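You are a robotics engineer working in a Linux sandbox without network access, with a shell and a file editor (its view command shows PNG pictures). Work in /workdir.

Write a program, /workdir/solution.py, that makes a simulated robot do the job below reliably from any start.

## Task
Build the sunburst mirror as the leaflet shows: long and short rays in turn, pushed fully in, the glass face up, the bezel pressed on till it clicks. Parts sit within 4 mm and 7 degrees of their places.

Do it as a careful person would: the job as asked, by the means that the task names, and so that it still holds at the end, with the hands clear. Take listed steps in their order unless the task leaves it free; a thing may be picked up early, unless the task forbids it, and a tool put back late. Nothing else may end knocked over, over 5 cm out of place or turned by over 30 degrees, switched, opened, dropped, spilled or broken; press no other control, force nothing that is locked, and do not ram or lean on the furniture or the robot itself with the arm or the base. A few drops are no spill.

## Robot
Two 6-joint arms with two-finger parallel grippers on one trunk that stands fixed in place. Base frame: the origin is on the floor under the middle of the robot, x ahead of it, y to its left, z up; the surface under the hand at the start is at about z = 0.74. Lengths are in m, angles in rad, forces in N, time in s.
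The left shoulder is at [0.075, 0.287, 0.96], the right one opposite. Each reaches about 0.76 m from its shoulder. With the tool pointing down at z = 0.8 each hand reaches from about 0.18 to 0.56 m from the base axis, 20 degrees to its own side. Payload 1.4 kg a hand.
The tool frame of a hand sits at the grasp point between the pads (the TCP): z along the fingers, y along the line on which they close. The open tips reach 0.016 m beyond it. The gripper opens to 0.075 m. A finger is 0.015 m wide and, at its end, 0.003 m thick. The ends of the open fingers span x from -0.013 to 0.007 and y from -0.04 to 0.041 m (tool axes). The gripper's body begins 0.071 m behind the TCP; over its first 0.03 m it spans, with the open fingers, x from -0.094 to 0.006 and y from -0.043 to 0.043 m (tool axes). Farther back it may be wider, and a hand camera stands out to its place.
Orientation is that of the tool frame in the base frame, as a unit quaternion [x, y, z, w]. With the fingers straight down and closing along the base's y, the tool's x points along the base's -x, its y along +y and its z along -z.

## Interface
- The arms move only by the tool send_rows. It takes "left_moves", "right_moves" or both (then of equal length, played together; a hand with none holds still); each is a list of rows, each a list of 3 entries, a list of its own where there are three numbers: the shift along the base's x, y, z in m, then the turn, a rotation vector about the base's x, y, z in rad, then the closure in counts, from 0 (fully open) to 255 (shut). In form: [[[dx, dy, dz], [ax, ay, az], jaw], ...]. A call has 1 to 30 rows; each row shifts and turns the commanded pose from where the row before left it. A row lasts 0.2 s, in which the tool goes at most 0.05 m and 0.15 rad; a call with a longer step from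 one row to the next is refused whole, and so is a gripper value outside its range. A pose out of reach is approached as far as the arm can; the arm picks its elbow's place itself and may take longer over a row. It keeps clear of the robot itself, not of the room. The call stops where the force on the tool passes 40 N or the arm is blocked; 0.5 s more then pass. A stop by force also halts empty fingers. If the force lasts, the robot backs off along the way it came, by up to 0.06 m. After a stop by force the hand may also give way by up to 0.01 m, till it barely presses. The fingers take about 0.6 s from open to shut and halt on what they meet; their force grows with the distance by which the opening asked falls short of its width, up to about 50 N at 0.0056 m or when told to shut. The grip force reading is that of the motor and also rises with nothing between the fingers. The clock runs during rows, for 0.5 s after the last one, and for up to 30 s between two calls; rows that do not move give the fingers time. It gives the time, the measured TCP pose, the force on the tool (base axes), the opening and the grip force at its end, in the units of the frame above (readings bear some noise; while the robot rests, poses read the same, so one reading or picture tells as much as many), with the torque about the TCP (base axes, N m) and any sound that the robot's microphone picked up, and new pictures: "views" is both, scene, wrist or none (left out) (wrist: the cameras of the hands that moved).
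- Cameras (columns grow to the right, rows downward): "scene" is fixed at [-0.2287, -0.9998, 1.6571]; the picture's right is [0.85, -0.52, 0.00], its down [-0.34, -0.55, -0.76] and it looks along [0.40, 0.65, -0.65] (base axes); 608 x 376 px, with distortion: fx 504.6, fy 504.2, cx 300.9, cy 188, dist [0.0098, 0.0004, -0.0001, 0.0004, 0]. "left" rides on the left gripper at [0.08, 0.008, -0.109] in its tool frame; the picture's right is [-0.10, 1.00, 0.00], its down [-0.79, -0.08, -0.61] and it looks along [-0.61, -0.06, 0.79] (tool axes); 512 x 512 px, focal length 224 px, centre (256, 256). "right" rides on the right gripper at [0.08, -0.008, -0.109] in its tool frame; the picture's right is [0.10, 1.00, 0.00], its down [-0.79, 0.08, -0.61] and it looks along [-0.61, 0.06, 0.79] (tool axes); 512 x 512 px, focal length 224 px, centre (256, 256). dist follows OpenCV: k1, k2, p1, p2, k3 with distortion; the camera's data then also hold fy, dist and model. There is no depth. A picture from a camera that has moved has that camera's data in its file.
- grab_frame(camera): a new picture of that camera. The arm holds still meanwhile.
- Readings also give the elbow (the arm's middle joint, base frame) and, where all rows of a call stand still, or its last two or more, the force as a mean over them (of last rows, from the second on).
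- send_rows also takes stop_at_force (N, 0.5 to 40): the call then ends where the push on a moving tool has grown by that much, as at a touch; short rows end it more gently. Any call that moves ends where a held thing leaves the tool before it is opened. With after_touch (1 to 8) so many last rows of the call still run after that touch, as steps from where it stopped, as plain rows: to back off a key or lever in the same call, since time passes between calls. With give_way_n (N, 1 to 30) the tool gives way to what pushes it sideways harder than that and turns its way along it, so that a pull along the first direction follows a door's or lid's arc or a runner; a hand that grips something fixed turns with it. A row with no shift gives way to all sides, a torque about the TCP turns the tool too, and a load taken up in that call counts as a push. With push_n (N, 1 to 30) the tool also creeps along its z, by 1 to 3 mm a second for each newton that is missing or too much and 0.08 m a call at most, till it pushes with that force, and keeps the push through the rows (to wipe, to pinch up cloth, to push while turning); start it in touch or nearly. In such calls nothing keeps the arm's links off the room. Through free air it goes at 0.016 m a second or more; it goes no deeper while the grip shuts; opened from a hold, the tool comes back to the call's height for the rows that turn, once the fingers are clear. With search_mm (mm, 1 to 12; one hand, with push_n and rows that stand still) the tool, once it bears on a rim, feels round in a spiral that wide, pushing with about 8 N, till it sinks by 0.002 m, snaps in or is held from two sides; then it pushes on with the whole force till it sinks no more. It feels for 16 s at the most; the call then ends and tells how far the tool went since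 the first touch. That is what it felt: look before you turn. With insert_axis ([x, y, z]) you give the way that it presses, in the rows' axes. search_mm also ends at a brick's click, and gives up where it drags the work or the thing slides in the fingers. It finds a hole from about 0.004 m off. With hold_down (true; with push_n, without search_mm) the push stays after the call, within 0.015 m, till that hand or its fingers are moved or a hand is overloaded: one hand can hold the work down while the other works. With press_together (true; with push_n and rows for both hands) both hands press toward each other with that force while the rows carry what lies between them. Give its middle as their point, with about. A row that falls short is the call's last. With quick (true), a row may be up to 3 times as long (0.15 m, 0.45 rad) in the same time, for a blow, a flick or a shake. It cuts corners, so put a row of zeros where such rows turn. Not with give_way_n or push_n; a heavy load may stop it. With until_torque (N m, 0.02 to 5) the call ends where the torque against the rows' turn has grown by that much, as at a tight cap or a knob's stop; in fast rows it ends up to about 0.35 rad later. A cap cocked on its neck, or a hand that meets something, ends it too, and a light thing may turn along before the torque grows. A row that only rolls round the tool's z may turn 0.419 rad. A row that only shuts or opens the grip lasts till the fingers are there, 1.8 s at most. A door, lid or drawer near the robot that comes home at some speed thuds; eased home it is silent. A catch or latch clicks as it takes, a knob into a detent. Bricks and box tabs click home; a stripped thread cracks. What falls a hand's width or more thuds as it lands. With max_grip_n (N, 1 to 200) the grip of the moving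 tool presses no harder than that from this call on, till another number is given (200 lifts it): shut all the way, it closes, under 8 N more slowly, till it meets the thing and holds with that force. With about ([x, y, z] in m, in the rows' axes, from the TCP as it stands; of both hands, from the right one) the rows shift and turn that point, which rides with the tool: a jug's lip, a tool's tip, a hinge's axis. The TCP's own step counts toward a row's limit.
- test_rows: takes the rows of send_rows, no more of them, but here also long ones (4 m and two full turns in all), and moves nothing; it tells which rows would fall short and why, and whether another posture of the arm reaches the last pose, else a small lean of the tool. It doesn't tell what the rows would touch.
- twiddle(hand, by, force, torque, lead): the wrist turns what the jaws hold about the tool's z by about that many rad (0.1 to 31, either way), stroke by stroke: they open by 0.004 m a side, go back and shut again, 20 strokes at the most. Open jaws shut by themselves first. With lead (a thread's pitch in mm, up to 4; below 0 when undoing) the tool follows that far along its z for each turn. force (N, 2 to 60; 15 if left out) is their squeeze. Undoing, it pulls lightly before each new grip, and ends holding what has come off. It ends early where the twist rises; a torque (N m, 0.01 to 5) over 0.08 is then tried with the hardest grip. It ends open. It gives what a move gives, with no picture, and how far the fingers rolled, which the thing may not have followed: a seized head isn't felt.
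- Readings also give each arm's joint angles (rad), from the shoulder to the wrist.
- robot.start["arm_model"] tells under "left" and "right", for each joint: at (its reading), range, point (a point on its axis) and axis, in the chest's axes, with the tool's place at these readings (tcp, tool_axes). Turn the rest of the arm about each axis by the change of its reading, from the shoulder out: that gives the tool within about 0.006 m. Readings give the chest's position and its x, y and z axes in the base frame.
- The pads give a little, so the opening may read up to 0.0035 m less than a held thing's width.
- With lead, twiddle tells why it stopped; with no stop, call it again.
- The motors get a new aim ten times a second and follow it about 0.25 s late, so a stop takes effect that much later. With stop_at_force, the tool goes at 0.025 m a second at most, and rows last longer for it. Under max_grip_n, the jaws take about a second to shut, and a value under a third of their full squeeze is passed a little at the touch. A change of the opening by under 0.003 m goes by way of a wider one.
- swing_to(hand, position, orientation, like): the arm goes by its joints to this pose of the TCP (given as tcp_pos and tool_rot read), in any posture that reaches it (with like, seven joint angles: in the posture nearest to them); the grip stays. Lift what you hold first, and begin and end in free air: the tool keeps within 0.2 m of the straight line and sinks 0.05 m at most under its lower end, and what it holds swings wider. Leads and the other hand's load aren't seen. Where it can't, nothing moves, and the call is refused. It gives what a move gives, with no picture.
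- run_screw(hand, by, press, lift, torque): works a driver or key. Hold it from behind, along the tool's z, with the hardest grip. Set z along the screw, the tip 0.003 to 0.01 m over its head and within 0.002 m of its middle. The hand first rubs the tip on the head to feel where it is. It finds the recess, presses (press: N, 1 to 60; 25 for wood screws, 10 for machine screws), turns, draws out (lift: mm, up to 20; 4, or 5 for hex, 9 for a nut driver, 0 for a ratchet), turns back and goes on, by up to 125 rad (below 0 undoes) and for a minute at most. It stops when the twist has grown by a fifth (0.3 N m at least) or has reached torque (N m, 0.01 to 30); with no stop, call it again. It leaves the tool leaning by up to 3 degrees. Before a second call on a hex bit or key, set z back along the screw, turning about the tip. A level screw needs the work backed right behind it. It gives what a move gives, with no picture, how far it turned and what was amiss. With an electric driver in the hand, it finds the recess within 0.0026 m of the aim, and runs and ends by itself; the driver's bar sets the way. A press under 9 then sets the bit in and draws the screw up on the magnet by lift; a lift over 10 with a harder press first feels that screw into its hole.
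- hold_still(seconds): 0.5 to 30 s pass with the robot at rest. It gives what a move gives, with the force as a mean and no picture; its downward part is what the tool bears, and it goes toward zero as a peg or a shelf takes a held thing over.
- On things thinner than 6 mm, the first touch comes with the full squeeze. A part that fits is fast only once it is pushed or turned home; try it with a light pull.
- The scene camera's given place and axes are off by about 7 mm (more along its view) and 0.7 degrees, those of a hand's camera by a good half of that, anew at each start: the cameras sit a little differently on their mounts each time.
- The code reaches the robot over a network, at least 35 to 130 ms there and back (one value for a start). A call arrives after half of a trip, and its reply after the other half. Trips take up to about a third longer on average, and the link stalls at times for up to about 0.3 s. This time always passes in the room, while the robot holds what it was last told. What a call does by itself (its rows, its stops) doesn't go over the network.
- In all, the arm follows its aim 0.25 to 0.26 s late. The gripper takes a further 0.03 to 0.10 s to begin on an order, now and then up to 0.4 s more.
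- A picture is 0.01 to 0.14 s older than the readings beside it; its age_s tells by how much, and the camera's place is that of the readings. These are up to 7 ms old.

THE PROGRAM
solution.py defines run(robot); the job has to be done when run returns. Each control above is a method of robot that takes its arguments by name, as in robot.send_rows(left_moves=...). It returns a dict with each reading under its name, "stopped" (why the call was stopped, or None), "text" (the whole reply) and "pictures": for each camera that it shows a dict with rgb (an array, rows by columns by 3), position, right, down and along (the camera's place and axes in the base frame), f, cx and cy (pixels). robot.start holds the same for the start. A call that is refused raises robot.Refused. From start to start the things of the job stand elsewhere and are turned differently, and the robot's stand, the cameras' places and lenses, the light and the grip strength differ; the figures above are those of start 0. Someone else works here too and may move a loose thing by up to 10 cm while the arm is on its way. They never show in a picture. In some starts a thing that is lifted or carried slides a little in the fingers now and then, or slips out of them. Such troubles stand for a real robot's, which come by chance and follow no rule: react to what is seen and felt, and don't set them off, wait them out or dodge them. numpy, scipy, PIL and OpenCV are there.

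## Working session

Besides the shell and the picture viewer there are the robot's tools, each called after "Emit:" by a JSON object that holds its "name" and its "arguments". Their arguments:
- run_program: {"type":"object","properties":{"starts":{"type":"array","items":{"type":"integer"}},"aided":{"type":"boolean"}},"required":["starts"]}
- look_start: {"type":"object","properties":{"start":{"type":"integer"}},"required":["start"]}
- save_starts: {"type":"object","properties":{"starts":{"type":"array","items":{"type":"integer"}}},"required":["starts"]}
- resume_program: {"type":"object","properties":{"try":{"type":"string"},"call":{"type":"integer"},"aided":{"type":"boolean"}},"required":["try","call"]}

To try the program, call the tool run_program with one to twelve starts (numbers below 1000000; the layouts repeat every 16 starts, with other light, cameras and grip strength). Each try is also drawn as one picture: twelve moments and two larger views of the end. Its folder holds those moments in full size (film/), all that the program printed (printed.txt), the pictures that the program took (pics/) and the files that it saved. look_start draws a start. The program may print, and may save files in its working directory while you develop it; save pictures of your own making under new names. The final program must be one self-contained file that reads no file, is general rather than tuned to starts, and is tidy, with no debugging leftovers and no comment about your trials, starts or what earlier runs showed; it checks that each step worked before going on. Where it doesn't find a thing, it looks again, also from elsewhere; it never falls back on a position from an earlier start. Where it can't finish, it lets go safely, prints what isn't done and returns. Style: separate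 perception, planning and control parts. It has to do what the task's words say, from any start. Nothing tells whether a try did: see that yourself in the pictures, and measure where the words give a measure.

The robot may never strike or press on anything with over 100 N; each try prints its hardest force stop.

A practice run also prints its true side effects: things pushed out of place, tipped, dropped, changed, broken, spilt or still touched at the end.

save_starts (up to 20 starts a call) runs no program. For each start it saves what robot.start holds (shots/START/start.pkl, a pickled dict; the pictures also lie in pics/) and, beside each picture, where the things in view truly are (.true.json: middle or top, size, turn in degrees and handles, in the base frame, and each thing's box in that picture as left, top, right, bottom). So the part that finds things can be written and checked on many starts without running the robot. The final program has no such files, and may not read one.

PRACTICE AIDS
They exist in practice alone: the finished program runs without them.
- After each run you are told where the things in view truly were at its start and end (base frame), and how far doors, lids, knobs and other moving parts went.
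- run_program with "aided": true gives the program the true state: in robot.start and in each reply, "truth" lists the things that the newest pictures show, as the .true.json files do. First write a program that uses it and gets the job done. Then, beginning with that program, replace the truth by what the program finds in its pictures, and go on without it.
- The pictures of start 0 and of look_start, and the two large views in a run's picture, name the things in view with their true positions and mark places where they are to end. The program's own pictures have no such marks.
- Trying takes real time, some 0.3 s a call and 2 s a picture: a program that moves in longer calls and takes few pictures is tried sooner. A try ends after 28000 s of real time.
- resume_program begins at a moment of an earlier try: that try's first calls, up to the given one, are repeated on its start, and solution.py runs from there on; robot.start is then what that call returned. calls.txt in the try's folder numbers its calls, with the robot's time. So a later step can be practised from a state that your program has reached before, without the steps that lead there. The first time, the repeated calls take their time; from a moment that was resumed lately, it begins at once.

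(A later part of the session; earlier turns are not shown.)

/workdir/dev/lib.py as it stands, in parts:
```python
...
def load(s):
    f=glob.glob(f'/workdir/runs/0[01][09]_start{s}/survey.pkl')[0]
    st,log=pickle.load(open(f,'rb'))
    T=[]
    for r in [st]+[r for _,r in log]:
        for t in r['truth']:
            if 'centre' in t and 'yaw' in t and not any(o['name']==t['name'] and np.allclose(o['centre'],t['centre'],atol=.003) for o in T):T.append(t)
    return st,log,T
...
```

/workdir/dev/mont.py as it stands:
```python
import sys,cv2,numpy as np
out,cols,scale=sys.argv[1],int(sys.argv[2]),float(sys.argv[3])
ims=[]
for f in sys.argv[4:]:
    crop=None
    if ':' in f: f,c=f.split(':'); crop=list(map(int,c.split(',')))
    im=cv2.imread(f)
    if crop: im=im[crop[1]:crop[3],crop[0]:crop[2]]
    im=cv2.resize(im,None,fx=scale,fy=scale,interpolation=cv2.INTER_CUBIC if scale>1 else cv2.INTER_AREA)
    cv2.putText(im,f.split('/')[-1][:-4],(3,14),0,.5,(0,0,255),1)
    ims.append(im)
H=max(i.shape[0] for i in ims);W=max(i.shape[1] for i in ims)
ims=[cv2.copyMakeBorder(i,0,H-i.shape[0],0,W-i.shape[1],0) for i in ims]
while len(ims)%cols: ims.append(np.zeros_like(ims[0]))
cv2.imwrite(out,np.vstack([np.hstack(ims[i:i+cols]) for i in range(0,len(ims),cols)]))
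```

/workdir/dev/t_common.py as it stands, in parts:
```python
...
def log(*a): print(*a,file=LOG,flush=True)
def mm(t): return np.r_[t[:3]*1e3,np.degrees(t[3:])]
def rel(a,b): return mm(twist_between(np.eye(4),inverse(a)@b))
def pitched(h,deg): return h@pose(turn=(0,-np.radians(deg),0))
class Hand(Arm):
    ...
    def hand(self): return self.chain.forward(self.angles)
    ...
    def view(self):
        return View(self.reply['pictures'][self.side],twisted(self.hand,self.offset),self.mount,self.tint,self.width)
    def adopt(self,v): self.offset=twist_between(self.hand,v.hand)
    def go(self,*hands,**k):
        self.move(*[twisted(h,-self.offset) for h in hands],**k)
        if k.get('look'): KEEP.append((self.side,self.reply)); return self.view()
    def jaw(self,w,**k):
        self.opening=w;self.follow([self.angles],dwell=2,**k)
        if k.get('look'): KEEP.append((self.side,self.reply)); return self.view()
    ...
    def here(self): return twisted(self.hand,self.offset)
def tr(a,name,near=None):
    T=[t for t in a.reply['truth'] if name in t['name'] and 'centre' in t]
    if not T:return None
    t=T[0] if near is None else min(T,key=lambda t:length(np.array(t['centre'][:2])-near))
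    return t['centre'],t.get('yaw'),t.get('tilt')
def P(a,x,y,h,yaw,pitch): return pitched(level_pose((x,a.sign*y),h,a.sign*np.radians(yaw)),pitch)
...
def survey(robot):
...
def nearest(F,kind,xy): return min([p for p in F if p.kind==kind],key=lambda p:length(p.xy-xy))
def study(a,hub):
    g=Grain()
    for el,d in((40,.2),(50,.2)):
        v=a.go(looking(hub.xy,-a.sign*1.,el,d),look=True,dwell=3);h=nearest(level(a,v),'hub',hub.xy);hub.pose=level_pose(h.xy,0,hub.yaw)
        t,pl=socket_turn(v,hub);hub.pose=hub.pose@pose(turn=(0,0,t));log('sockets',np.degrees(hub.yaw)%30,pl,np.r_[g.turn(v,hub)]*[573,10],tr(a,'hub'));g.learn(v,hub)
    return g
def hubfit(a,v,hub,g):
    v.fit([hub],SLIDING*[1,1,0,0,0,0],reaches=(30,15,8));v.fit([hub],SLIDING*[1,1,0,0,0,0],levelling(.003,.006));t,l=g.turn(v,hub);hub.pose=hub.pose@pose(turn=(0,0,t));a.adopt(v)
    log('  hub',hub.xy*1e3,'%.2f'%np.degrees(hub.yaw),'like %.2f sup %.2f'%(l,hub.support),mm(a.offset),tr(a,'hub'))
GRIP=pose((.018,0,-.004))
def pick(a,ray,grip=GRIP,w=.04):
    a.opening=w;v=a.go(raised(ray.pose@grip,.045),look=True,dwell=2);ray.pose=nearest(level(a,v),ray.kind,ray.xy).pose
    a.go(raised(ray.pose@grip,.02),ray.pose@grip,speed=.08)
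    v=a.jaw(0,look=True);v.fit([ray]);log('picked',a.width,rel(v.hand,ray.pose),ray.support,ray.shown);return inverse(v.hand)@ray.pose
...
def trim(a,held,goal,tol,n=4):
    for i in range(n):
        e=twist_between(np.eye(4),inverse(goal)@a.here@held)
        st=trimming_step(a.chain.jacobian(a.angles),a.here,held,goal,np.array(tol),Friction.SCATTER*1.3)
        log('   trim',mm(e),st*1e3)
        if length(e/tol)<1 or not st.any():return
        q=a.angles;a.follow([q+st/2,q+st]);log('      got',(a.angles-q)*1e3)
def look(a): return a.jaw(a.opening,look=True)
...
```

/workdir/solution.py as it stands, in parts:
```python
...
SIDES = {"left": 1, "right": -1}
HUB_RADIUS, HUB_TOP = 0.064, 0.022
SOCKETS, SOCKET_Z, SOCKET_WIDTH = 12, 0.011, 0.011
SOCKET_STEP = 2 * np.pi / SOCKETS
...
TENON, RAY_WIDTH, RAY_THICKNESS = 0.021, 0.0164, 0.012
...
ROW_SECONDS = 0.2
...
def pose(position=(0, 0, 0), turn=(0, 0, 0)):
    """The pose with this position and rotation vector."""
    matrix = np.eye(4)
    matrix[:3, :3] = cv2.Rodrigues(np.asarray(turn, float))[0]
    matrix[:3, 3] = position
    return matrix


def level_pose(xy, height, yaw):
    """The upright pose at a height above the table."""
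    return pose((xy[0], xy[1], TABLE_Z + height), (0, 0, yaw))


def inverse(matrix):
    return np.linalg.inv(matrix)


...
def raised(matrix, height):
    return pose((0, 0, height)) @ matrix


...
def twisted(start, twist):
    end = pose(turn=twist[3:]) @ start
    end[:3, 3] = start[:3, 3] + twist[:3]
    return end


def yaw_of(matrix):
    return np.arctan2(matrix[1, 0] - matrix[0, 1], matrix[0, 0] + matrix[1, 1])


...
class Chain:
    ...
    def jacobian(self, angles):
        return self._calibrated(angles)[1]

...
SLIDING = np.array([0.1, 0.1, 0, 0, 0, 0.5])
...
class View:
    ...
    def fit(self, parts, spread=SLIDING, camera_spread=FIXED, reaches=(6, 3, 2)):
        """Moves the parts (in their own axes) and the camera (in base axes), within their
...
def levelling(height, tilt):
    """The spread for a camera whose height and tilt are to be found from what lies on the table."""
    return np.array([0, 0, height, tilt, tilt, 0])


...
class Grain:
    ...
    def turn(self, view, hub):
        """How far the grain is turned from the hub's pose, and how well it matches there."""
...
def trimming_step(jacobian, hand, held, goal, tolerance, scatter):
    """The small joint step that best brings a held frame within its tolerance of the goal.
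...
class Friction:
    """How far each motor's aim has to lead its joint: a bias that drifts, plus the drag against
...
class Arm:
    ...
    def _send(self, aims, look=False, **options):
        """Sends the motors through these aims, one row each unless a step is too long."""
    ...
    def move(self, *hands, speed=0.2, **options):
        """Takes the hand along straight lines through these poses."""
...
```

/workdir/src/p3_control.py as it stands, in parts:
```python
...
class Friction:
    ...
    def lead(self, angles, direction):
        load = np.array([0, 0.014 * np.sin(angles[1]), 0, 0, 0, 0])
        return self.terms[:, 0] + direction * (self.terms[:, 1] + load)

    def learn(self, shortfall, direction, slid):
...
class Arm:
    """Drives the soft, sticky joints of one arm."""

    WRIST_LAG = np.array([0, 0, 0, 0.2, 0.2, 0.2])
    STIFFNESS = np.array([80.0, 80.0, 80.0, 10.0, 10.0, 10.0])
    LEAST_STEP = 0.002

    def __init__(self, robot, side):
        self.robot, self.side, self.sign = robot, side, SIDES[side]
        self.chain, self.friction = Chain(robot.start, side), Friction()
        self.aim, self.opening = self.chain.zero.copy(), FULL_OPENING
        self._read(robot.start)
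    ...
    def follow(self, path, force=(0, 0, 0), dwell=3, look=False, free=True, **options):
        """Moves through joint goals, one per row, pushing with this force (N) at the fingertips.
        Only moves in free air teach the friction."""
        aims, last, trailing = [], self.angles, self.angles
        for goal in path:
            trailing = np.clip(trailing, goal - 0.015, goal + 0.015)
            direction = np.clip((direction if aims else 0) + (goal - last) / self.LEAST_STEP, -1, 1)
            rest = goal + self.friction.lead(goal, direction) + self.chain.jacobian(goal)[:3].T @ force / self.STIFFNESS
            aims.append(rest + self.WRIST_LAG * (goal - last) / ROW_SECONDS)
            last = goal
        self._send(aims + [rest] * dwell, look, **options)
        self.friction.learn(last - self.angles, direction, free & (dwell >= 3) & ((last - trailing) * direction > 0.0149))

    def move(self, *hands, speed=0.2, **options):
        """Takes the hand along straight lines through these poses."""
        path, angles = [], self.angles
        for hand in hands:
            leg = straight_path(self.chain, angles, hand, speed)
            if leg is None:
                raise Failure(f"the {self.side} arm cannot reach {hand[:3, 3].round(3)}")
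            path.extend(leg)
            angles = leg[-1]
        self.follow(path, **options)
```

```bash
cd /workdir; cat $(ls -d runs/* | tail -1)/log.txt | tr -s ' ' | tail -n +7
```

```text
picked 0.0161 [-17.7 0.1 2. 0. 0.1 -0.4] 0.8702562740552082 0.5862068965517241
 hub [368.8 -3.9] 2.41 like 0.84 sup 1.00 [ 1.5 -0.3 -2.7 0.2 -1.1 0. ] ([0.37, -0.005, 0.752], -88.0, 0)
 hub [366.9 -2.9] 2.13 like 0.77 sup 1.00 [ 1.2 -0. -1.1 0.3 -1. 0. ] ([0.37, -0.005, 0.752], -88.0, 0)
([0.429, 0.103, 0.75], 63.0, 1)
 hub [368.7 -1.3] 2.41 like 0.78 sup 1.00 [ 1. 0.2 -1.9 0.5 -0.9 0. ] ([0.37, -0.005, 0.752], -88.0, 0)
regrip [-18.6 0.2 0.9 -0.1 0.2 -0.8] 0.9433902652840392
 trim [ 0.6 -0.6 -0.9 -0.1 -0. -0.3] [ -3. 0. 0. 0. -9.7 -10.3]
 got [-4. 1. 0. 0. -3. -2.]
 trim [ 1.7 -0.5 -1. -0.1 0.2 -0.2] [ 0. -0. -0. 0. -10.4 -7.3]
 got [ 0. 0. 0. -2. -7. -2.]
 trim [ 0.5 -1. -0.4 -0.2 0.6 -0.3] [ 0. 0. 0. 0. 0. -10.3]
 got [ 0. 0. 0. 2. 1. -7.]
 trim [ 0.6 0.1 -0.5 -0.1 0.5 -0.7] [ 0. 0. 0. 0. -4.6 0. ]
 hub [368.3 -1.6] 2.40 like 0.77 sup 0.99 [ 0.9 0.5 -2. 0.6 -0.8 0. ] ([0.37, -0.005, 0.752], -88.0, 0)
[ 5.2 -0.4 -0.7 -0.1 0.4 -0.7] ([0.426, 0.1, 0.75], 62.0, 1)
 trim [ 1.2 -0.4 -0.7 -0.1 0.4 -0.7] [ 0. 0. 0. 0. -7.1 -4.2]
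 got [ 0. 0. 0. 0. -3. 0.]
 trim [ 0.7 -0.4 -0.5 -0.1 0.6 -0.7] [2.5 0. 0. 0. 0. 0. ]
 got [2. 0. 0. 0. 0. 2.]
 trim [-0.1 -0.5 -0.5 -0.1 0.6 -0.7] [ 0. 0. 0. 0. 0. -4.1]
 got [ 0. 0. 0. 0. 0. -2.]
 trim [-0.1 -0.3 -0.5 -0.1 0.6 -0.8] [0. 0. 0. 0. 0. 0.]
 hub [367.6 -2.1] 2.25 like 0.77 sup 0.99 [ 0.9 0.6 -1.9 0.7 -0.8 -0. ] ([0.37, -0.005, 0.752], -88.0, 0)
[ 4.8 -0.5 -0.4 -0.1 0.5 -0.7] ([0.426, 0.1, 0.75], 62.0, 1)
 hub [367.8 -1.9] 2.32 like 0.76 sup 1.00 [ 0.9 0.7 -2.1 0.7 -0.8 -0. ] ([0.37, -0.005, 0.752], -88.0, 0)
20 [20.2 1.5 -0.3 0.2 0.1 -0.6] seen [19.7 1.5 -0.4] F [ 5.2 -1.7 -2. ] ([0.421, 0.096, 0.75], 62.0, 0)
 hub [367.5 -2.2] 2.31 like 0.76 sup 1.00 [ 0.9 0.8 -2. 0.7 -0.8 -0. ] ([0.369, -0.005, 0.752], -88.0, 0)
16 [19.4 1.1 -0.3 0.2 0.1 -0.3] seen [19. 1.1 0. ] F [ 4.6 -1. -1.9] ([0.421, 0.095, 0.75], 62.0, 0)
 hub [366.3 -4.5] 2.16 like 0.79 sup 1.00 [ 0.8 0.8 -2.2 0.8 -0.8 -0. ] ([0.369, -0.006, 0.752], -88.0, 0)
12 [15.1 0.6 0.1 0. -0.1 -0.3] seen [14.8 0.4 0.1] F [ 5.1 -1.9 -1.2] ([0.419, 0.089, 0.751], 62.0, 0)
 hub [366.2 -4.8] 2.11 like 0.83 sup 0.99 [ 0.9 0.9 -1.6 0.8 -0.8 -0. ] ([0.369, -0.006, 0.752], -88.0, 0)
8 [ 9.4 0.4 0. 0. -0. -0.3] seen [7.8 0.3 0.1] F [ 0.2 0.4 -0.1] ([0.417, 0.084, 0.751], 62.0, 0)
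 hub [366.4 -4.1] 2.01 like 0.84 sup 0.99 [ 0.9 0.9 -1.3 0.8 -0.8 -0. ] ([0.369, -0.006, 0.752], -88.0, 0)
4 [ 5. 0.6 0.2 0. -0.1 -0.5] seen [8.5 0.3 1.2] F [ 0.5 0.2 -0.2] ([0.415, 0.08, 0.751], 62.0, 0)
 hub [366.4 -4.1] 2.06 like 0.85 sup 1.00 [ 0.9 0.9 -1.6 0.8 -0.8 -0. ] ([0.369, -0.006, 0.752], -88.0, 0)
0 [ 1.8 0.6 0.1 0. -0. -0.5] seen [0.6 0.2 0.1] F [0.3 0.8 0.8] ([0.413, 0.077, 0.751], 62.0, 0)
 hub [366. -4.4] 1.95 like 0.84 sup 1.00 [ 0.9 0.9 -1.3 0.8 -0.8 -0. ] ([0.369, -0.006, 0.752], -88.0, 0)
-3 [-0.2 0.4 0.2 0. -0.1 -0.4] seen [-1.3 -0.1 0.4] F [ 1.6 0.6 -0.3] ([0.412, 0.075, 0.751], 62.0, 0)
 hub [364.9 -6.6] 1.81 like 0.84 sup 1.00 [ 0.9 0.9 -1.6 0.8 -0.8 -0. ] ([0.367, -0.009, 0.752], -88.0, 0)
-6 [-0.2 0.4 0.1 0. -0. 0. ] seen [-1.2 -0.2 0.8] F [1.2 1.5 0.5] ([0.411, 0.073, 0.751], 62.0, 0)
 hub [364.8 -4.8] 4.38 like 0.90 sup 1.00 [ 0.9 0.9 -2. 0.8 -0.8 -0. ] ([0.365, -0.008, 0.752], -86.0, 0)
([0.405, 0.076, 0.75], 66.0, 2)
```

```bash
cd /workdir; R=$(ls -d runs/* | tail -1); ls $R/pics | tail -4; python3 - <<'EOF'
import pickle,glob
st,K,S=pickle.load(open(sorted(glob.glob('runs/*/keep.pkl'))[-1],'rb'))
for s,r in K[-3:]:
    print(r['left_joint angles'],r['left_grip_width'],[(t['centre'],t['yaw'],t.get('tilt')) for t in r['truth'] if 'hub' in t['name'] or ('gold' in t['name'] and 'centre' in t and abs(t['centre'][0]-.41)<.02)])
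print(K[-3][1]['text'][:300]); print([l[:60] for l in K[-3][1]['text'].split('\n')][18:])
EOF
python3 dev/mont.py dev/m.jpg 3 1.2 $(ls $R/pics/*.png | tail -3 | sed 's/$/:60,60,460,400/')
```

```text
056_left.json
056_left.png
057_left.json
057_left.png
[0.492, 0.763, 0.0, 1.648, 0.703, 1.529, 1.609] 0.0159 [([0.367, -0.009, 0.752], -88.0, 0), ([0.411, 0.073, 0.751], 62.0, 0)]
[0.494, 0.763, 0.0, 1.648, 0.703, 1.531, 1.609] 0.0298 [([0.367, -0.009, 0.752], -88.0, 0), ([0.411, 0.073, 0.75], 62.0, 2)]
[0.496, 0.653, 0.0, 1.588, 0.874, 1.531, 1.607] 0.0298 [([0.365, -0.008, 0.752], -86.0, 0), ([0.405, 0.076, 0.75], 66.0, 2)]
time_s: 96.6
left_tcp_pos: [0.4051, 0.057, 0.7701]
left_tool_rot: [-0.529, 0.848, -0.022, -0.011]
left_contact_force: [-0.3, 0.9, 0.8]
left_mean force: [1.17, 1.49, 0.46]
left_torque: [-0.02, 0.01, -0.04]
left_grip_width: 0.0159
left_finger_force: 58.0
left_joint angles: [0.492, 0.763, 0.0, 1.648, 0
['right_elbow: [0.074, -0.303, 1.224]', "left joints allow a turn about the tool's z of: [3.84, -0.34", 'chest position: [0.0001, -0.0001, 0.9599]', 'chest axes: [[1.0, 0.0, 0.0], [0.0, 1.0, 0.0], [0.0, 0.0, 1.']
```

View /workdir/dev/m.jpg

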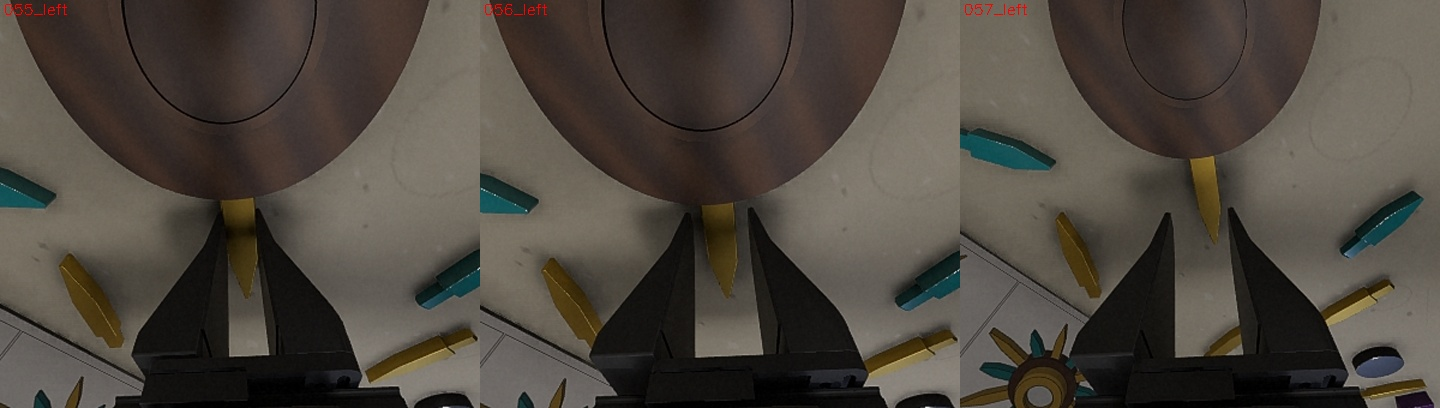

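```bash
cd /workdir; cat > dev/t_lag.py <<'EOF'
def main(robot):
    arms={s:Hand(robot,s) for s in SIDES}
    for a in arms.values(): a.move(P(a,.27,.36,.17,0,0))
    a=arms['left']
    for j,st in ((0,.08),(1,.06),(2,.06),(3,.14),(4,.14),(5,.14)):
        a.move(P(a,.40,.25,.16,0,15));base=a.aim.copy();out=[]
        for dw in (0,1,2):
            for sg in (-1,1):
                e=np.eye(6)[j]*st*sg;a0=a.aim.copy()
                a._send([a0+e*i for i in (1,2,3,4)]+[a0+4*e]*dw);q=a.angles[j];t=a.reply['time_s']
                a._send([a.aim]*6);out.append((a.angles[j]-q)*1e3*sg)
        log(j,'v',st/.2,np.array(out))
EOF
cat src/p[0-3]*.py dev/t_common.py dev/t_lag.py > solution.py
```

```text
(no output)
```

Emit:
{"name": "run_program", "arguments": {"starts": [3], "aided": true}}

```text
start 3: the program ran to its end; ended at 142 s after 80 calls; force stops 0; side effects: none; picture: runs/018_start3/film.png
truly, at the start (base frame, m): mirror hub middle [0.312, -0.063, 0.752], turned -25.0 degrees; long gold ray middle [0.266, 0.198, 0.746], turned -25.0 degrees; short teal ray middle [0.248, -0.241, 0.746], turned 68.0 degrees; long gold ray middle [0.404, 0.114, 0.746], turned -5.0 degrees; short teal ray middle [0.373, -0.344, 0.746], turned -7.0 degrees; long gold ray middle [0.42, 0.27, 0.746], turned 85.0 degrees; short teal ray middle [0.49, -0.111, 0.746], turned -26.0 degrees; long gold ray middle [0.491, 0.178, 0.746], turned -8.0 degrees; short teal ray middle [0.587, -0.268, 0.746], turned 56.0 degrees; long gold ray middle [0.371, 0.461, 0.746], turned 107.0 degrees; short teal ray middle [0.474, -0.367, 0.746], turned -38.0 degrees; long gold ray middle [0.285, 0.107, 0.746], turned -156.0 degrees; short teal ray middle [0.37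, 0.166, 0.746], turned -176.0 degrees; round mirror middle [0.449, 0.041, 0.747], turned -71.0 degrees; gold bezel middle [0.429, -0.242, 0.752], turned -83.0 degrees; stopper pack middle [0.285, 0.56, 0.75], turned -95.0 degrees
truly, at the end (base frame, m): mirror hub middle [0.312, -0.063, 0.752], turned -25.0 degrees; long gold ray middle [0.266, 0.198, 0.746], turned -25.0 degrees; short teal ray middle [0.248, -0.241, 0.746], turned 68.0 degrees; long gold ray middle [0.404, 0.114, 0.746], turned -5.0 degrees; short teal ray middle [0.373, -0.344, 0.746], turned -7.0 degrees; long gold ray middle [0.42, 0.27, 0.746], turned 85.0 degrees; short teal ray middle [0.49, -0.111, 0.746], turned -26.0 degrees; long gold ray middle [0.491, 0.178, 0.746], turned -8.0 degrees; short teal ray middle [0.587, -0.268, 0.746], turned 56.0 degrees; long gold ray middle [0.371, 0.461, 0.746], turned 107.0 degrees; short teal ray middle [0.474, -0.367, 0.746], turned -38.0 degrees; long gold ray middle [0.285, 0.107, 0.746], turned -156.0 degrees; short teal ray middle [0.37, 0.166, 0.746], turned -176.0 degrees; round mirror middle [0.449, 0.041, 0.747], turned -71.0 degrees; gold bezel middle [0.429, -0.242, 0.752], turned -83.0 degrees; oak table top middle [0.35, -0.6, 0.796], turned -90.0 degrees
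```

```bash
cd /workdir; cat $(ls -d runs/* | tail -1)/log.txt | tr -s ' '; sed -n 4,9p $(ls -d runs/* | tail -1)/calls.txt | cut -c1-150
```

```text
0 v 0.39999999999999997 [-0. 1. -0. 0. -0. 0.]
1 v 0.3 [ 2. 2. -0. 2. -0. 0.]
2 v 0.3 [2. 1. 2. 0. 1. 1.]
3 v 0.7000000000000001 [30. 26. 4. 7. 1. 7.]
4 v 0.7000000000000001 [30. 17. 5. 5. 2. 1.]
5 v 0.7000000000000001 [19. 22. 7. 9. 2. 4.]
4 8.8 s send_rows
5 10.7 s send_rows
6 12.1 s send_rows
7 14.0 s send_rows
8 15.6 s send_rows
9 17.5 s send_rows
```

```bash
cd /workdir; python3 - <<'EOF'
s=open('src/p3_control.py').read()
a=s.index("        aims, last, trailing = [], self.angles");b=s.index("    def move(self")
s=s[:a]+'''        aims, trailing, direction = [], self.angles, np.zeros(6)
        for goal, coming in zip([self.angles, *path], [*path, path[-1]]):
            trailing = np.clip(trailing, goal - 0.015, goal + 0.015)
            direction = np.clip(direction + (coming - goal) / self.LEAST_STEP, -1, 1)
            pushing = self.chain.jacobian(goal)[:3].T @ force / self.STIFFNESS
            aims.append(goal + self.WRIST_LAG * (coming - goal) + self.friction.lead(goal, direction) + pushing)
        self._send(aims + aims[-1:] * dwell, look, **options)
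        slid = free & (dwell >= 2) & ((path[-1] - trailing) * direction > 0.0149)
        self.friction.learn(path[-1] - self.angles, direction, slid)

'''+s[b:]
s=s.replace("WRIST_LAG = np.array([0, 0, 0, 0.2, 0.2, 0.2])","WRIST_LAG = np.array([0, 0, 0, 0.09, 0.09, 0.09]) / ROW_SECONDS")
open('src/p3_control.py','w').write(s)
EOF
cat > dev/t_ins.py <<'EOF'
def main(robot):
    arms,parts=survey(robot);a=arms['left'];b=arms['right'];hub=nearest(parts,'hub',np.zeros(2));g=study(a,hub)
    ray=nearest(parts,'long',np.array([.40,.11]));a.go(raised(ray.pose@GRIP,.1))
    held=pick(a,ray)
    k=round((np.radians(65)-hub.yaw)/SOCKET_STEP)
    sock=lambda:hub.pose@pose(turn=(0,0,k*SOCKET_STEP))@pose((HUB_RADIUS,0,SOCKET_Z))
    def rep(tag,v=None):
        v=v or look(a);hubfit(a,v,hub,g);log(tag,rel(sock(),a.here@held),a.force,tr(a,'gold',a.here[:2,3]))
    v=a.go(raised(a.here,.04),sock()@pose((.03,0,.035))@inverse(held),look=True);hubfit(a,v,hub,g)
    tip=held@pose((-TENON,0,0));tol=[.003,.0007,.0007,.04,.03,.03]
    v=a.go(sock()@pose((.007,0,0))@inverse(tip),speed=.06,look=True);hubfit(a,v,hub,g)
    trim(a,tip,sock()@pose((.005,0,0)),tol);rep('aimed')
    a.go(sock()@pose((-.005,0,0))@inverse(held),speed=.03,free=False);rep('in')
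    a.jaw(.024);a.go(raised(a.here,.02),speed=.06);rep('up')
    held=inverse(pose((.036,0,-.004)));a.go(raised(sock()@inverse(held),.02),sock()@inverse(held),speed=.06);a.jaw(0);rep('regrip')
    u=sock()[:3,0];ph=yaw_of(sock())
    H=level_pose(hub.xy-u[:2]*.045,HUB_TOP,ph+np.pi/2-.3);H=twisted(H,np.r_[0,0,0,np.cross(u,[0,0,1])*.15])
    b.opening=0;b.go(pose(-u*.06)@raised(H,.06),raised(H,.015));b.go(H,speed=.04,free=False);b.follow([b.angles],force=-30*H[:3,2],free=False);log('holder',b.force,rel(H,b.here));rep('held')
    q=a.angles
    for f in (4,8,14,20):
        a.follow([q],force=-u*f,free=False,look=True);rep('push%d'%f,a.view())
    a.follow([q],free=False);b.go(raised(b.here,.02),pose(-u*.06)@raised(H,.08),P(b,.27,.36,.17,0,0));rep('free')
    a.go(pose(u*.008)@a.here,speed=.03,free=False);rep('pulled')
    a.go(sock()@pose((-.004,0,0))@inverse(held),speed=.03,free=False);rep('back')
    h0=a.here;a.go(*[hub.pose@pose(turn=(0,0,-t))@inverse(hub.pose)@h0 for t in np.radians([10,20,30,40,50,60])],speed=.06,free=False);rep('turned')
    a.jaw(.026);a.go(raised(a.here,.05),speed=.06);rep('up')
    a.opening=.075;C=level_pose(hub.xy,HUB_TOP,-.7);v=a.go(raised(C,.03),look=True);hubfit(a,v,hub,g);C=level_pose(hub.xy,HUB_TOP,-.7)
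    a.go(raised(C,-.002),speed=.05,free=False);log('down',rel(C,a.here));a.jaw(0);log('collar',a.width,rel(C,a.here));rep('collar')
    a.go(pose((0,.03,0))@a.here@pose(turn=(0,0,.5)),speed=.05,free=False);log(a.width);rep('twisted')
    a.go(raised(a.here,.006),speed=.03,free=False);log(a.width);rep('lifted');a.go(raised(a.here,-.007),speed=.03,free=False)
    a.jaw(.075);a.go(raised(a.here,.05),speed=.06);rep('end')
EOF
cat src/p[0-3]*.py dev/t_common.py dev/t_ins.py > solution.py
```

```text
(no output)
```

Emit:
{"name": "run_program", "arguments": {"starts": [3], "aided": true}}

```text
start 3: the program crashed; ended at 99 s after 36 calls; force stops 0; side effects: sb ray3 is still touched; picture: runs/019_start3/film.png
truly, at the start (base frame, m): mirror hub middle [0.312, -0.063, 0.752], turned -25.0 degrees; long gold ray middle [0.266, 0.198, 0.746], turned -25.0 degrees; short teal ray middle [0.248, -0.241, 0.746], turned 68.0 degrees; long gold ray middle [0.404, 0.114, 0.746], turned -5.0 degrees; short teal ray middle [0.373, -0.344, 0.746], turned -7.0 degrees; long gold ray middle [0.42, 0.27, 0.746], turned 85.0 degrees; short teal ray middle [0.49, -0.111, 0.746], turned -26.0 degrees; long gold ray middle [0.491, 0.178, 0.746], turned -8.0 degrees; short teal ray middle [0.587, -0.268, 0.746], turned 56.0 degrees; long gold ray middle [0.371, 0.461, 0.746], turned 107.0 degrees; short teal ray middle [0.474, -0.367, 0.746], turned -38.0 degrees; long gold ray middle [0.285, 0.107, 0.746], turned -156.0 degrees; short teal ray middle [0.37, 0.166, 0.746], turned -176.0 degrees; round mirror middle [0.449, 0.041, 0.747], turned -71.0 degrees; gold bezel middle [0.429, -0.242, 0.752], turned -83.0 degrees; stopper pack middle [0.285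, 0.56, 0.75], turned -95.0 degrees
truly, at the end (base frame, m): mirror hub middle [0.302, -0.083, 0.752], turned -25.0 degrees; long gold ray middle [0.266, 0.198, 0.746], turned -25.0 degrees; short teal ray middle [0.248, -0.241, 0.746], turned 68.0 degrees; long gold ray middle [0.35, 0.024, 0.746], turned 66.0 degrees; short teal ray middle [0.373, -0.344, 0.746], turned -7.0 degrees; short teal ray middle [0.49, -0.111, 0.746], turned -26.0 degrees; long gold ray middle [0.491, 0.178, 0.746], turned -8.0 degrees; short teal ray middle [0.587, -0.268, 0.746], turned 56.0 degrees; long gold ray middle [0.371, 0.461, 0.746], turned 107.0 degrees; short teal ray middle [0.474, -0.367, 0.746], turned -38.0 degrees; long gold ray middle [0.285, 0.107, 0.746], turned -156.0 degrees; short teal ray middle [0.37, 0.166, 0.746], turned -176.0 degrees; round mirror middle [0.449, 0.041, 0.747], turned -71.0 degrees; gold bezel middle [0.429, -0.242, 0.752], turned -83.0 degrees; leaflet middle [0.623, 0.039, 0.887], turned -91.0 degrees
Traceback (most recent call last):
  File "solution.py", line 779, in run
    try: main(robot)
         ~~~~^^^^^^^
  File "solution.py", line 798, in main
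    b.opening=0;b.go(pose(-u*.06)@raised(H,.06),raised(H,.015));b.go(H,speed=.04,free=False);b.follow([b.angles],force=-30*H[:3,2],free=False);log('holder',b.force,rel(H,b.here));rep('held')
                ~~~~^^^^^^^^^^^^^^^^^^^^^^^^^^^^^^^^^^^^^^^^^^^
  File "solution.py", line 717, in go
    self.move(*[twisted(h,-self.offset) for h in hands],**k)
    ~~~~~~~~~^^^^^^^^^^^^^^^^^^^^^^^^^^^^^^^^^^^^^^^^^^^^^^^
  File "solution.py", line 696, in move
    self.follow(path, **options)
    ~~~~~~~~~~~^^^^^^^^^^^^^^^^^
  File "solution.py", line 683, in follow
    self._send(aims + aims[-1:] * dwell, look, **options)
    ~~~~~~~~~~^^^^^^^^^^^^^^^^^^^^^^^^^^^^^^^^^^^^^^^^^^^
  File "solution.py", line 660, in _send
    raise Failure(f"the {self.side} arm stopped: {trouble}")
<run_path>.Failure: the right arm stopped: right hand out of reach, approached as far as the arm can
```

```bash
cd /workdir; cat $(ls -d runs/* | tail -1)/log.txt | tr -s ' ' | tail -n +7
```

```text
picked 0.016 [-17.6 -0. 3.8 -0.2 -0.7 -0.2] 0.9360418165686001 0.5694444444444444
 hub [301.5 -68.4] 4.33 like 0.88 sup 1.00 [-0.1 -0. -4.2 0.2 -0.3 0. ] ([0.312, -0.063, 0.752], -25.0, 0)
 hub [300.9 -66.9] 4.36 like 0.79 sup 1.00 [ 0. -0.1 -1.7 0.2 -0.3 0. ] ([0.312, -0.063, 0.752], -25.0, 0)
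 trim [ 2.7 -1.9 1.1 -0. -0.1 -0. ] [13.9 0. 0. 0. 11.8 0. ]
 got [ 9. -2. 0. 2. 8. -2.]
 trim [ 0.7 -0.5 1.1 -0.1 -0.5 -0.6] [ 5.7 0. 0. 0. 11.3 0. ]
 got [ 4. 0. 0. 0. 11. 0.]
 trim [ 1.1 -0.2 0.2 -0.2 -1.2 -0.9] [1.6 0. 0. 0. 0. 0. ]
 got [ 0. 0. 0. 0. -2. 0.]
 trim [ 0.8 -0.2 0.4 -0.2 -1.1 -0.9] [0. 0. 0. 0. 0. 0.]
 hub [300.1 -67. ] 4.21 like 0.81 sup 0.99 [ 0.1 -0.1 -2.6 0.2 -0.3 0. ] ([0.312, -0.063, 0.752], -25.0, 0)
aimed [27.3 -1. -0.1 -0.2 -1.1 -0.7] [ 0.2 0.1 -0.6] ([0.364, 0.044, 0.754], 64.0, 1)
 hub [290.2 -88. ] 4.83 like 0.84 sup 1.00 [ 0.1 -0.1 -3.2 0.2 -0.3 0. ] ([0.302, -0.083, 0.752], -25.0, 0)
in [21. -1. -0.7 -0.1 -0.7 -0.6] [ 0.2 0.4 -0.5] ([0.35, 0.019, 0.753], 65.0, 0)
 hub [291.8 -87.9] 4.94 like 0.87 sup 1.00 [ 0.1 -0. -3.7 0.2 -0.4 0. ] ([0.302, -0.083, 0.752], -25.0, 0)
up [21.1 -0.2 19.1 -0.1 -0.7 -0.6] [-0.1 0.3 -0.8] ([0.352, 0.023, 0.746], 64.0, 0)
 hub [290.8 -88. ] 4.84 like 0.84 sup 1.00 [ 0.1 0. -3.4 0.2 -0.4 0. ] ([0.302, -0.083, 0.752], -25.0, 0)
regrip [ 0.2 0.9 0.5 0. -0.1 0.2] [0.1 0.4 0.3] ([0.35, 0.024, 0.746], 66.0, 1)
KEYS {'right hand out of reach, approached as far as the arm can': "row 26 (row 26: the arm would meet the robot's body; short by 0.034 m and 0.052 rad)"}
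```

```bash
cd /workdir; R=$(ls -d runs/* | tail -1); head -7 $R/log.txt | tr -s ' '; ls $R/pics/*.png | tail -9 | tr '\n' ' ';  python3 dev/mont.py dev/m.jpg 3 1.2 $(ls $R/pics/*.png | tail -8 | head -6 | sed 's/$/:40,30,470,350/')
```

```text
15 parts
 level 1 [ 0.3 0.5 -3.8 0.5 -0.3 0. ]
sockets 4.375002771272876 0.16882766238597577 [0. 0.] ([0.312, -0.063, 0.752], -25.0, 0)
 level 4 [ 0.6 0.2 -3.3 0.3 -0.6 0. ]
sockets 4.433689853593782 0.10415396237149543 [0.4 9.6] ([0.312, -0.063, 0.752], -25.0, 0)
 level 3 [ 0. -0.1 0.1 0.2 -0.3 0. ]
picked 0.016 [-17.6 -0. 3.8 -0.2 -0.7 -0.2] 0.9360418165686001 0.5694444444444444
runs/019_start3/pics/023_left.png runs/019_start3/pics/026_left.png runs/019_start3/pics/028_left.png runs/019_start3/pics/030_left.png runs/019_start3/pics/031_left.png runs/019_start3/pics/037_left.png runs/019_start3/pics/039_left.png runs/019_start3/pics/043_left.png runs/019_start3/pics/047_left.png 
```

View /workdir/dev/m.jpg

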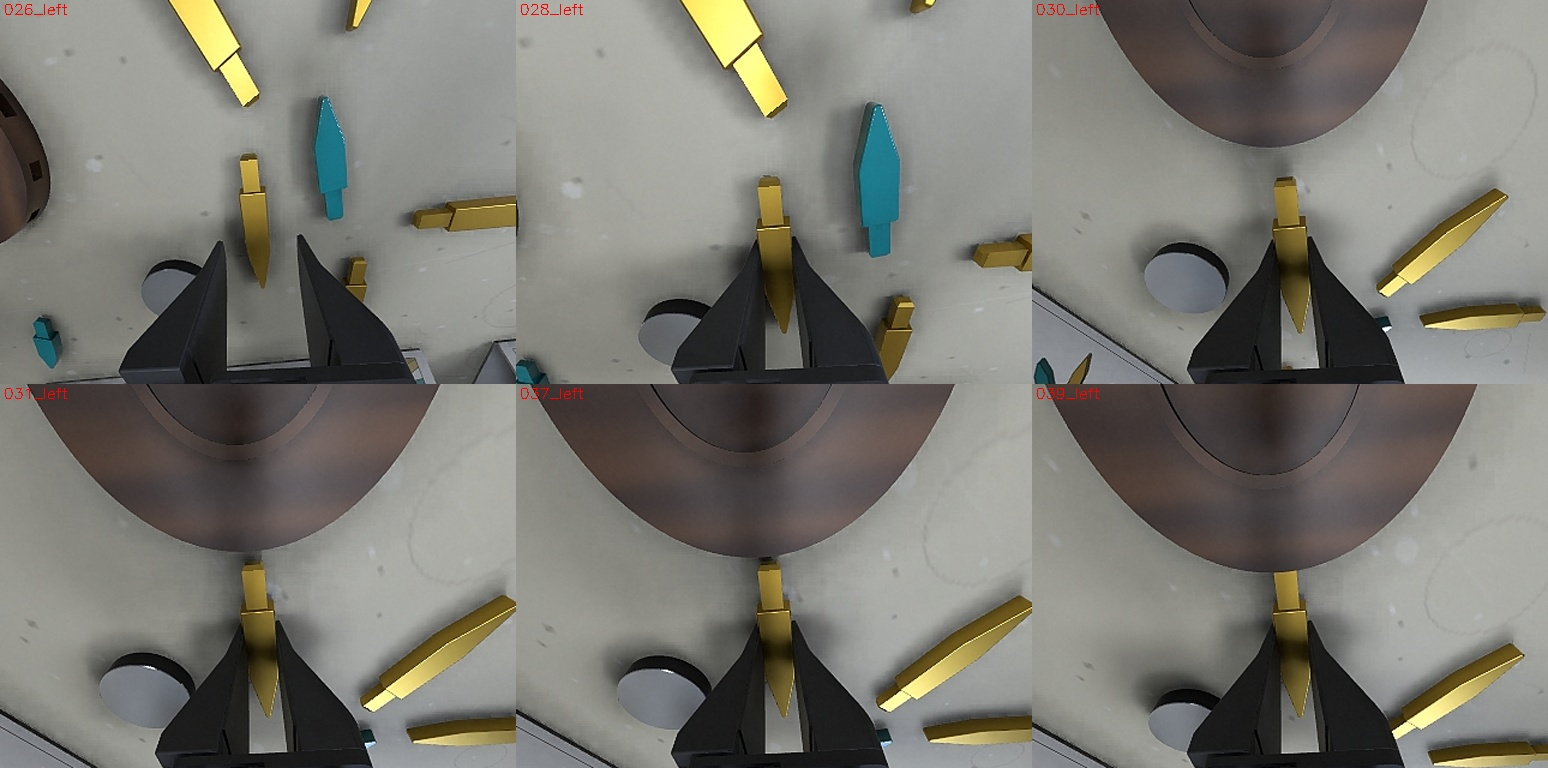

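```bash
cd /workdir; python3 - <<'EOF'
s=open('dev/t_common.py').read()
a=s.index("def hubfit");b=s.index("GRIP=")
s=s[:a]+'''def hubfit(a,v,hub,g,adopt=True):
    c=v.camera
    v.fit([hub],SLIDING*[1,1,0,0,0,0],reaches=(30,15,8));v.fit([hub],SLIDING*[1,1,0,0,0,0],levelling(.003,0));t,l=g.turn(v,hub);hub.pose=hub.pose@pose(turn=(0,0,t))
    if adopt:a.adopt(v)
    return 'dz %.1f like %.2f'%((v.camera-c)[2,3]*1e3,l)
'''+s[b:]
s=s.replace("        log('   trim',mm(e),st*1e3)\n","").replace(";log('      got',(a.angles-q)*1e3)","")
open('dev/t_common.py','w').write(s)
EOF
cat > dev/t_ins.py <<'EOF'
def main(robot):
    arms,parts=survey(robot);a=arms['left'];b=arms['right'];hub=nearest(parts,'hub',np.zeros(2));g=study(a,hub)
    ray=nearest(parts,'long',np.array([.49,.15]));a.go(raised(ray.pose@GRIP,.1))
    held=pick(a,ray)
    k=round((np.radians(65)-hub.yaw)/SOCKET_STEP)
    sock=lambda:hub.pose@pose(turn=(0,0,k*SOCKET_STEP))@pose((HUB_RADIUS,0,SOCKET_Z))
    def rep(tag,v=None):
        v=v or look(a);s=hubfit(a,v,hub,g,False);log(tag,rel(sock(),a.here@tip),s,tr(a,'gold',a.here[:2,3]),tr(a,'hub'))
    v=a.go(raised(a.here,.04),sock()@pose((.03,0,.035))@inverse(held),look=True);hubfit(a,v,hub,g,False)
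    a.go(sock()@pose((.03,0,-.008))@inverse(held),speed=.05,free=False);a.jaw(.024)
    v=a.jaw(0,look=True);r=v.hand@held;ray.pose=level_pose(r[:2,3],.006,yaw_of(r));v.fit([ray]);held=inverse(v.hand)@ray.pose;log('regrip',rel(v.hand,ray.pose),ray.support)
    tip=held@pose((-TENON,0,0));tol=[.003,.0004,.0004,.04,.03,.03];rep('start',v)
    for dy,dz in ((0,0),(0,.8),(0,-.8),(0,1.5),(0,-1.5),(0,2.2),(0,-2.2),(1.2,0),(-1.2,0),(2.2,0),(-2.2,0),(0,0)):
        T=lambda x:sock()@pose((x,dy/1e3,dz/1e3))
        v=a.go(T(.012)@inverse(tip),T(.005)@inverse(tip),speed=.03,look=True);hubfit(a,v,hub,g,False)
        trim(a,tip,T(.003),tol,6);e=rel(sock(),a.here@tip)[:3]
        st=trimming_step(a.chain.jacobian(a.angles),a.here,tip,T(-.007),np.array(tol),Friction.SCATTER*1.3);a.follow(list(a.angles+st*np.linspace(0,1,4)[1:,None]),free=False)
        rep(f'{dy},{dz} {e}')
    a.go(sock()@pose((-.005,0,0))@inverse(held),speed=.03,free=False);rep('in')
    u=sock()[:3,0];ph=yaw_of(sock())
    try:
        H=pitched(level_pose(hub.xy-u[:2]*.08,0.002,ph),38)
        b.opening=.02;b.go(pose(-u*.02)@raised(H,.06),raised(H,.015));b.go(H,speed=.04,free=False);b.follow([b.angles],force=(0,0,-28),free=False);log('holder',b.force,rel(H,b.here));rep('held')
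        for f in (2,4,8,14,20):
            a.follow([a.angles],force=-u*f,free=False,look=True);log(a.force);rep('push%d'%f,a.view())
    except Failure as e: log(e)
    a.follow([a.angles],free=False);b.go(raised(b.here,.06),P(b,.27,.36,.17,0,0));rep('free')
    a.go(pose(u*.008)@a.here,speed=.03,free=False);rep('pulled')
    a.go(sock()@pose((-.004,0,0))@inverse(held),speed=.03,free=False);rep('back')
    h0=a.here;a.go(*[hub.pose@pose(turn=(0,0,-t))@inverse(hub.pose)@h0 for t in np.radians([10,20,30,40,50,60])],speed=.06,free=False);rep('turned')
    a.jaw(.026);a.go(raised(a.here,.05),speed=.06);rep('up')
    a.opening=.075;C=level_pose(hub.xy,HUB_TOP,-.7);v=a.go(raised(C,.03),look=True);hubfit(a,v,hub,g);C=level_pose(hub.xy,HUB_TOP,-.7)
    a.go(raised(C,-.003),speed=.05,free=False);log('down',rel(C,a.here));a.jaw(0);log('collar',a.width,rel(C,a.here));rep('collar')
    a.go(pose((0,.03,0))@a.here@pose(turn=(0,0,.5)),speed=.05,free=False);log(a.width);rep('twisted')
    a.go(raised(a.here,.008),speed=.03,free=False);log(a.width,a.force);rep('lifted');a.go(raised(a.here,-.009),speed=.03,free=False)
    a.jaw(.075);a.go(raised(a.here,.05),speed=.06);rep('end')
EOF
cat src/p[0-3]*.py dev/t_common.py dev/t_ins.py > solution.py
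```

```text
(no output)
```

Emit:
{"name": "run_program", "arguments": {"starts": [8], "aided": true}}

```text
start 8: the program crashed; ended at 211 s after 98 calls; force stops 0; side effects: sb ray7 is still touched; picture: runs/020_start8/film.png
truly, at the start (base frame, m): mirror hub middle [0.37, -0.005, 0.752], turned -88.0 degrees; long gold ray middle [0.494, 0.269, 0.746], turned -157.0 degrees; short teal ray middle [0.507, -0.026, 0.746], turned 127.0 degrees; long gold ray middle [0.358, 0.521, 0.746], turned 176.0 degrees; short teal ray middle [0.392, -0.133, 0.746], turned 11.0 degrees; long gold ray middle [0.541, 0.076, 0.746], turned -119.0 degrees; short teal ray middle [0.307, 0.186, 0.746], turned -154.0 degrees; long gold ray middle [0.491, 0.153, 0.746], turned 5.0 degrees; short teal ray middle [0.457, -0.21, 0.746], turned -176.0 degrees; long gold ray middle [0.486, 0.45, 0.746], turned 7.0 degrees; short teal ray middle [0.579, -0.274, 0.746], turned 14.0 degrees; long gold ray middle [0.357, 0.28, 0.746], turned 17.0 degrees; short teal ray middle [0.532, -0.119, 0.746], turned -144.0 degrees; round mirror middle [0.355, 0.42, 0.747], turned -180.0 degrees; gold bezel middle [0.367, -0.407, 0.752], turned 118.0 degrees; oak table top middle [0.4, -0.55, 0.796], turned -90.0 degrees
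truly, at the end (base frame, m): mirror hub middle [0.351, -0.044, 0.752], turned -92.0 degrees; long gold ray middle [0.494, 0.269, 0.746], turned -157.0 degrees; short teal ray middle [0.507, -0.026, 0.746], turned 127.0 degrees; long gold ray middle [0.358, 0.521, 0.746], turned 176.0 degrees; short teal ray middle [0.392, -0.133, 0.746], turned 11.0 degrees; long gold ray middle [0.541, 0.076, 0.746], turned -119.0 degrees; short teal ray middle [0.307, 0.186, 0.746], turned -154.0 degrees; long gold ray middle [0.399, 0.035, 0.752], turned 60.0 degrees; short teal ray middle [0.457, -0.21, 0.746], turned -176.0 degrees; long gold ray middle [0.486, 0.45, 0.746], turned 7.0 degrees; long gold ray middle [0.357, 0.28, 0.746], turned 17.0 degrees; short teal ray middle [0.532, -0.119, 0.746], turned -144.0 degrees; round mirror middle [0.355, 0.42, 0.747], turned -180.0 degrees; gold bezel middle [0.367, -0.407, 0.752], turned 118.0 degrees; oak table top middle [0.4, -0.55, 0.796], turned -90.0 degrees; leaflet middle [0.662, 0.11, 0.887], turned -90.0 degrees
truly, parts that move: brown mailer right inner wall turns from 90 (shut) to 0 (open) degrees: -0 at the start, -0 to -0 on the way, -0 at the end
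Traceback (most recent call last):
  File "solution.py", line 780, in run
    try: main(robot)
         ~~~~^^^^^^^
  File "solution.py", line 811, in main
    h0=a.here;a.go(*[hub.pose@pose(turn=(0,0,-t))@inverse(hub.pose)@h0 for t in np.radians([10,20,30,40,50,60])],speed=.06,free=False);rep('turned')
              ~~~~^^^^^^^^^^^^^^^^^^^^^^^^^^^^^^^^^^^^^^^^^^^^^^^^^^^^^^^^^^^^^^^^^^^^^^^^^^^^^^^^^^^^^^^^^^^^^^^^^^^^^^^^^^^^^^^^^^^^
  File "solution.py", line 717, in go
    self.move(*[twisted(h,-self.offset) for h in hands],**k)
    ~~~~~~~~~^^^^^^^^^^^^^^^^^^^^^^^^^^^^^^^^^^^^^^^^^^^^^^^
  File "solution.py", line 693, in move
    raise Failure(f"the {self.side} arm cannot reach {hand[:3, 3].round(3)}")
<run_path>.Failure: the left arm cannot reach [ 0.4 -0.   0.7]
```

```bash
cd /workdir; cat $(ls -d runs/* | tail -1)/log.txt | tr -s ' ' | tail -n +7
```

```text
picked 0.0159 [-17.4 -0.1 5.1 0.2 -0.1 0. ] 0.9607617632734423 0.5616438356164384
regrip [-16.4 0. 3.1 0.3 -0.2 -0.6] 0.9229258990532652
start [11.1 -0.1 -5. 0. 0. -0.3] dz -3.5 like 0.79 ([0.427, 0.104, 0.746], 62.0, 0) ([0.37, -0.005, 0.752], -88.0, 0)
0,0 [ 2.3 -0.3 0.1] [-6.2 -0.2 0.5 -0.4 0.5 -1.8] dz -3.8 like 0.81 ([0.42, 0.088, 0.751], 61.0, 1) ([0.37, -0.005, 0.752], -88.0, 0)
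0,0.8 [3.2 0.2 0.7] [-0.5 -0. 0.5 -0. 0.6 -0.3] dz -3.3 like 0.76 ([0.42, 0.091, 0.751], 62.0, 1) ([0.368, -0.008, 0.752], -88.0, 0)
0,-0.8 [ 4.3 -0. -0.5] [-0.1 -0.4 -0.5 -0.3 0. -0.3] dz -3.3 like 0.77 ([0.42, 0.089, 0.751], 62.0, 0) ([0.367, -0.009, 0.752], -89.0, 0)
0,1.5 [3. 0.2 1.7] [ 0.2 -0.8 1.5 0.1 -0.1 0.8] dz -3.9 like 0.77 ([0.418, 0.085, 0.752], 63.0, 0) ([0.365, -0.014, 0.752], -89.0, 0)
0,-1.5 [ 4.7 0.1 -1.4] [ 1.5 -0.3 -1.3 -0.9 -1.4 -2.7] dz -4.0 like 0.83 ([0.417, 0.077, 0.751], 59.0, 2) ([0.361, -0.021, 0.752], -89.0, 0)
0,2.2 [3.1 0. 1.8] [-6.3 -0.4 1. -0.1 -0.1 -0.4] dz -4.0 like 0.82 ([0.411, 0.072, 0.752], 62.0, 0) ([0.361, -0.021, 0.753], -89.0, 0)
0,-2.2 [ 3.2 -0.2 -1.9] [ 1.5 0.3 -1.9 -0.5 -1.7 -1.4] dz -4.2 like 0.82 ([0.412, 0.072, 0.75], 61.0, 2) ([0.357, -0.028, 0.752], -89.0, 0)
1.2,0 [4.7 1. 0. ] [ 1.4 0.9 -1.1 -0.1 -0.4 0.6] dz -4.1 like 0.80 ([0.407, 0.066, 0.75], 62.0, 1) ([0.354, -0.034, 0.752], -89.0, 0)
-1.2,0 [ 3.2 -1.4 0.2] [-0.2 -0.5 0.4 -0.6 -1.7 -2.1] dz -4.3 like 0.84 ([0.409, 0.061, 0.752], 60.0, 2) ([0.353, -0.035, 0.752], -89.0, 0)
2.2,0 [ 2.8 1.9 -0.2] [-0.1 0.4 0.8 -0.5 0.2 -0.2] dz -4.7 like 0.81 ([0.406, 0.06, 0.751], 61.0, 0) ([0.351, -0.038, 0.752], -90.0, 0)
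-2.2,0 [ 0.7 -2.3 0.3] [-6.2 -0.3 0.7 -0.7 -0.9 -0.5] dz -4.0 like 0.85 ([0.406, 0.052, 0.752], 60.0, 1) ([0.352, -0.039, 0.752], -91.0, 0)
0,0 [ 3.1 -0.1 0.3] [-7.4 -0.2 0.9 -0.4 -0.7 -1.3] dz -3.8 like 0.85 ([0.406, 0.05, 0.752], 59.0, 1) ([0.352, -0.039, 0.753], -91.0, 0)
in [-19.4 -0.1 0.8 -0.2 -0.2 0.8] dz -4.3 like 0.84 ([0.399, 0.038, 0.751], 60.0, 1) ([0.352, -0.042, 0.752], -91.0, 0)
KEYS {'right hand out of reach, approached as far as the arm can': "row 3 (row 3: the arm would meet the robot's body; short by 0.004 m and 0.017 rad)"}
the right arm stopped: right hand out of reach, approached as far as the arm can
free [-19.4 -0.2 1.3 -0.1 -0.3 0.7] dz -4.2 like 0.84 ([0.399, 0.037, 0.752], 60.0, 1) ([0.352, -0.042, 0.753], -92.0, 0)
pulled [-15.5 0.1 1.3 -0.1 -0.3 -0.2] dz -4.2 like 0.84 ([0.401, 0.041, 0.752], 60.0, 1) ([0.351, -0.042, 0.753], -91.0, 0)
back [-19.4 -0.2 0.7 -0.2 -0.3 0.9] dz -3.6 like 0.84 ([0.399, 0.035, 0.752], 60.0, 0) ([0.351, -0.044, 0.752], -92.0, 0)
```

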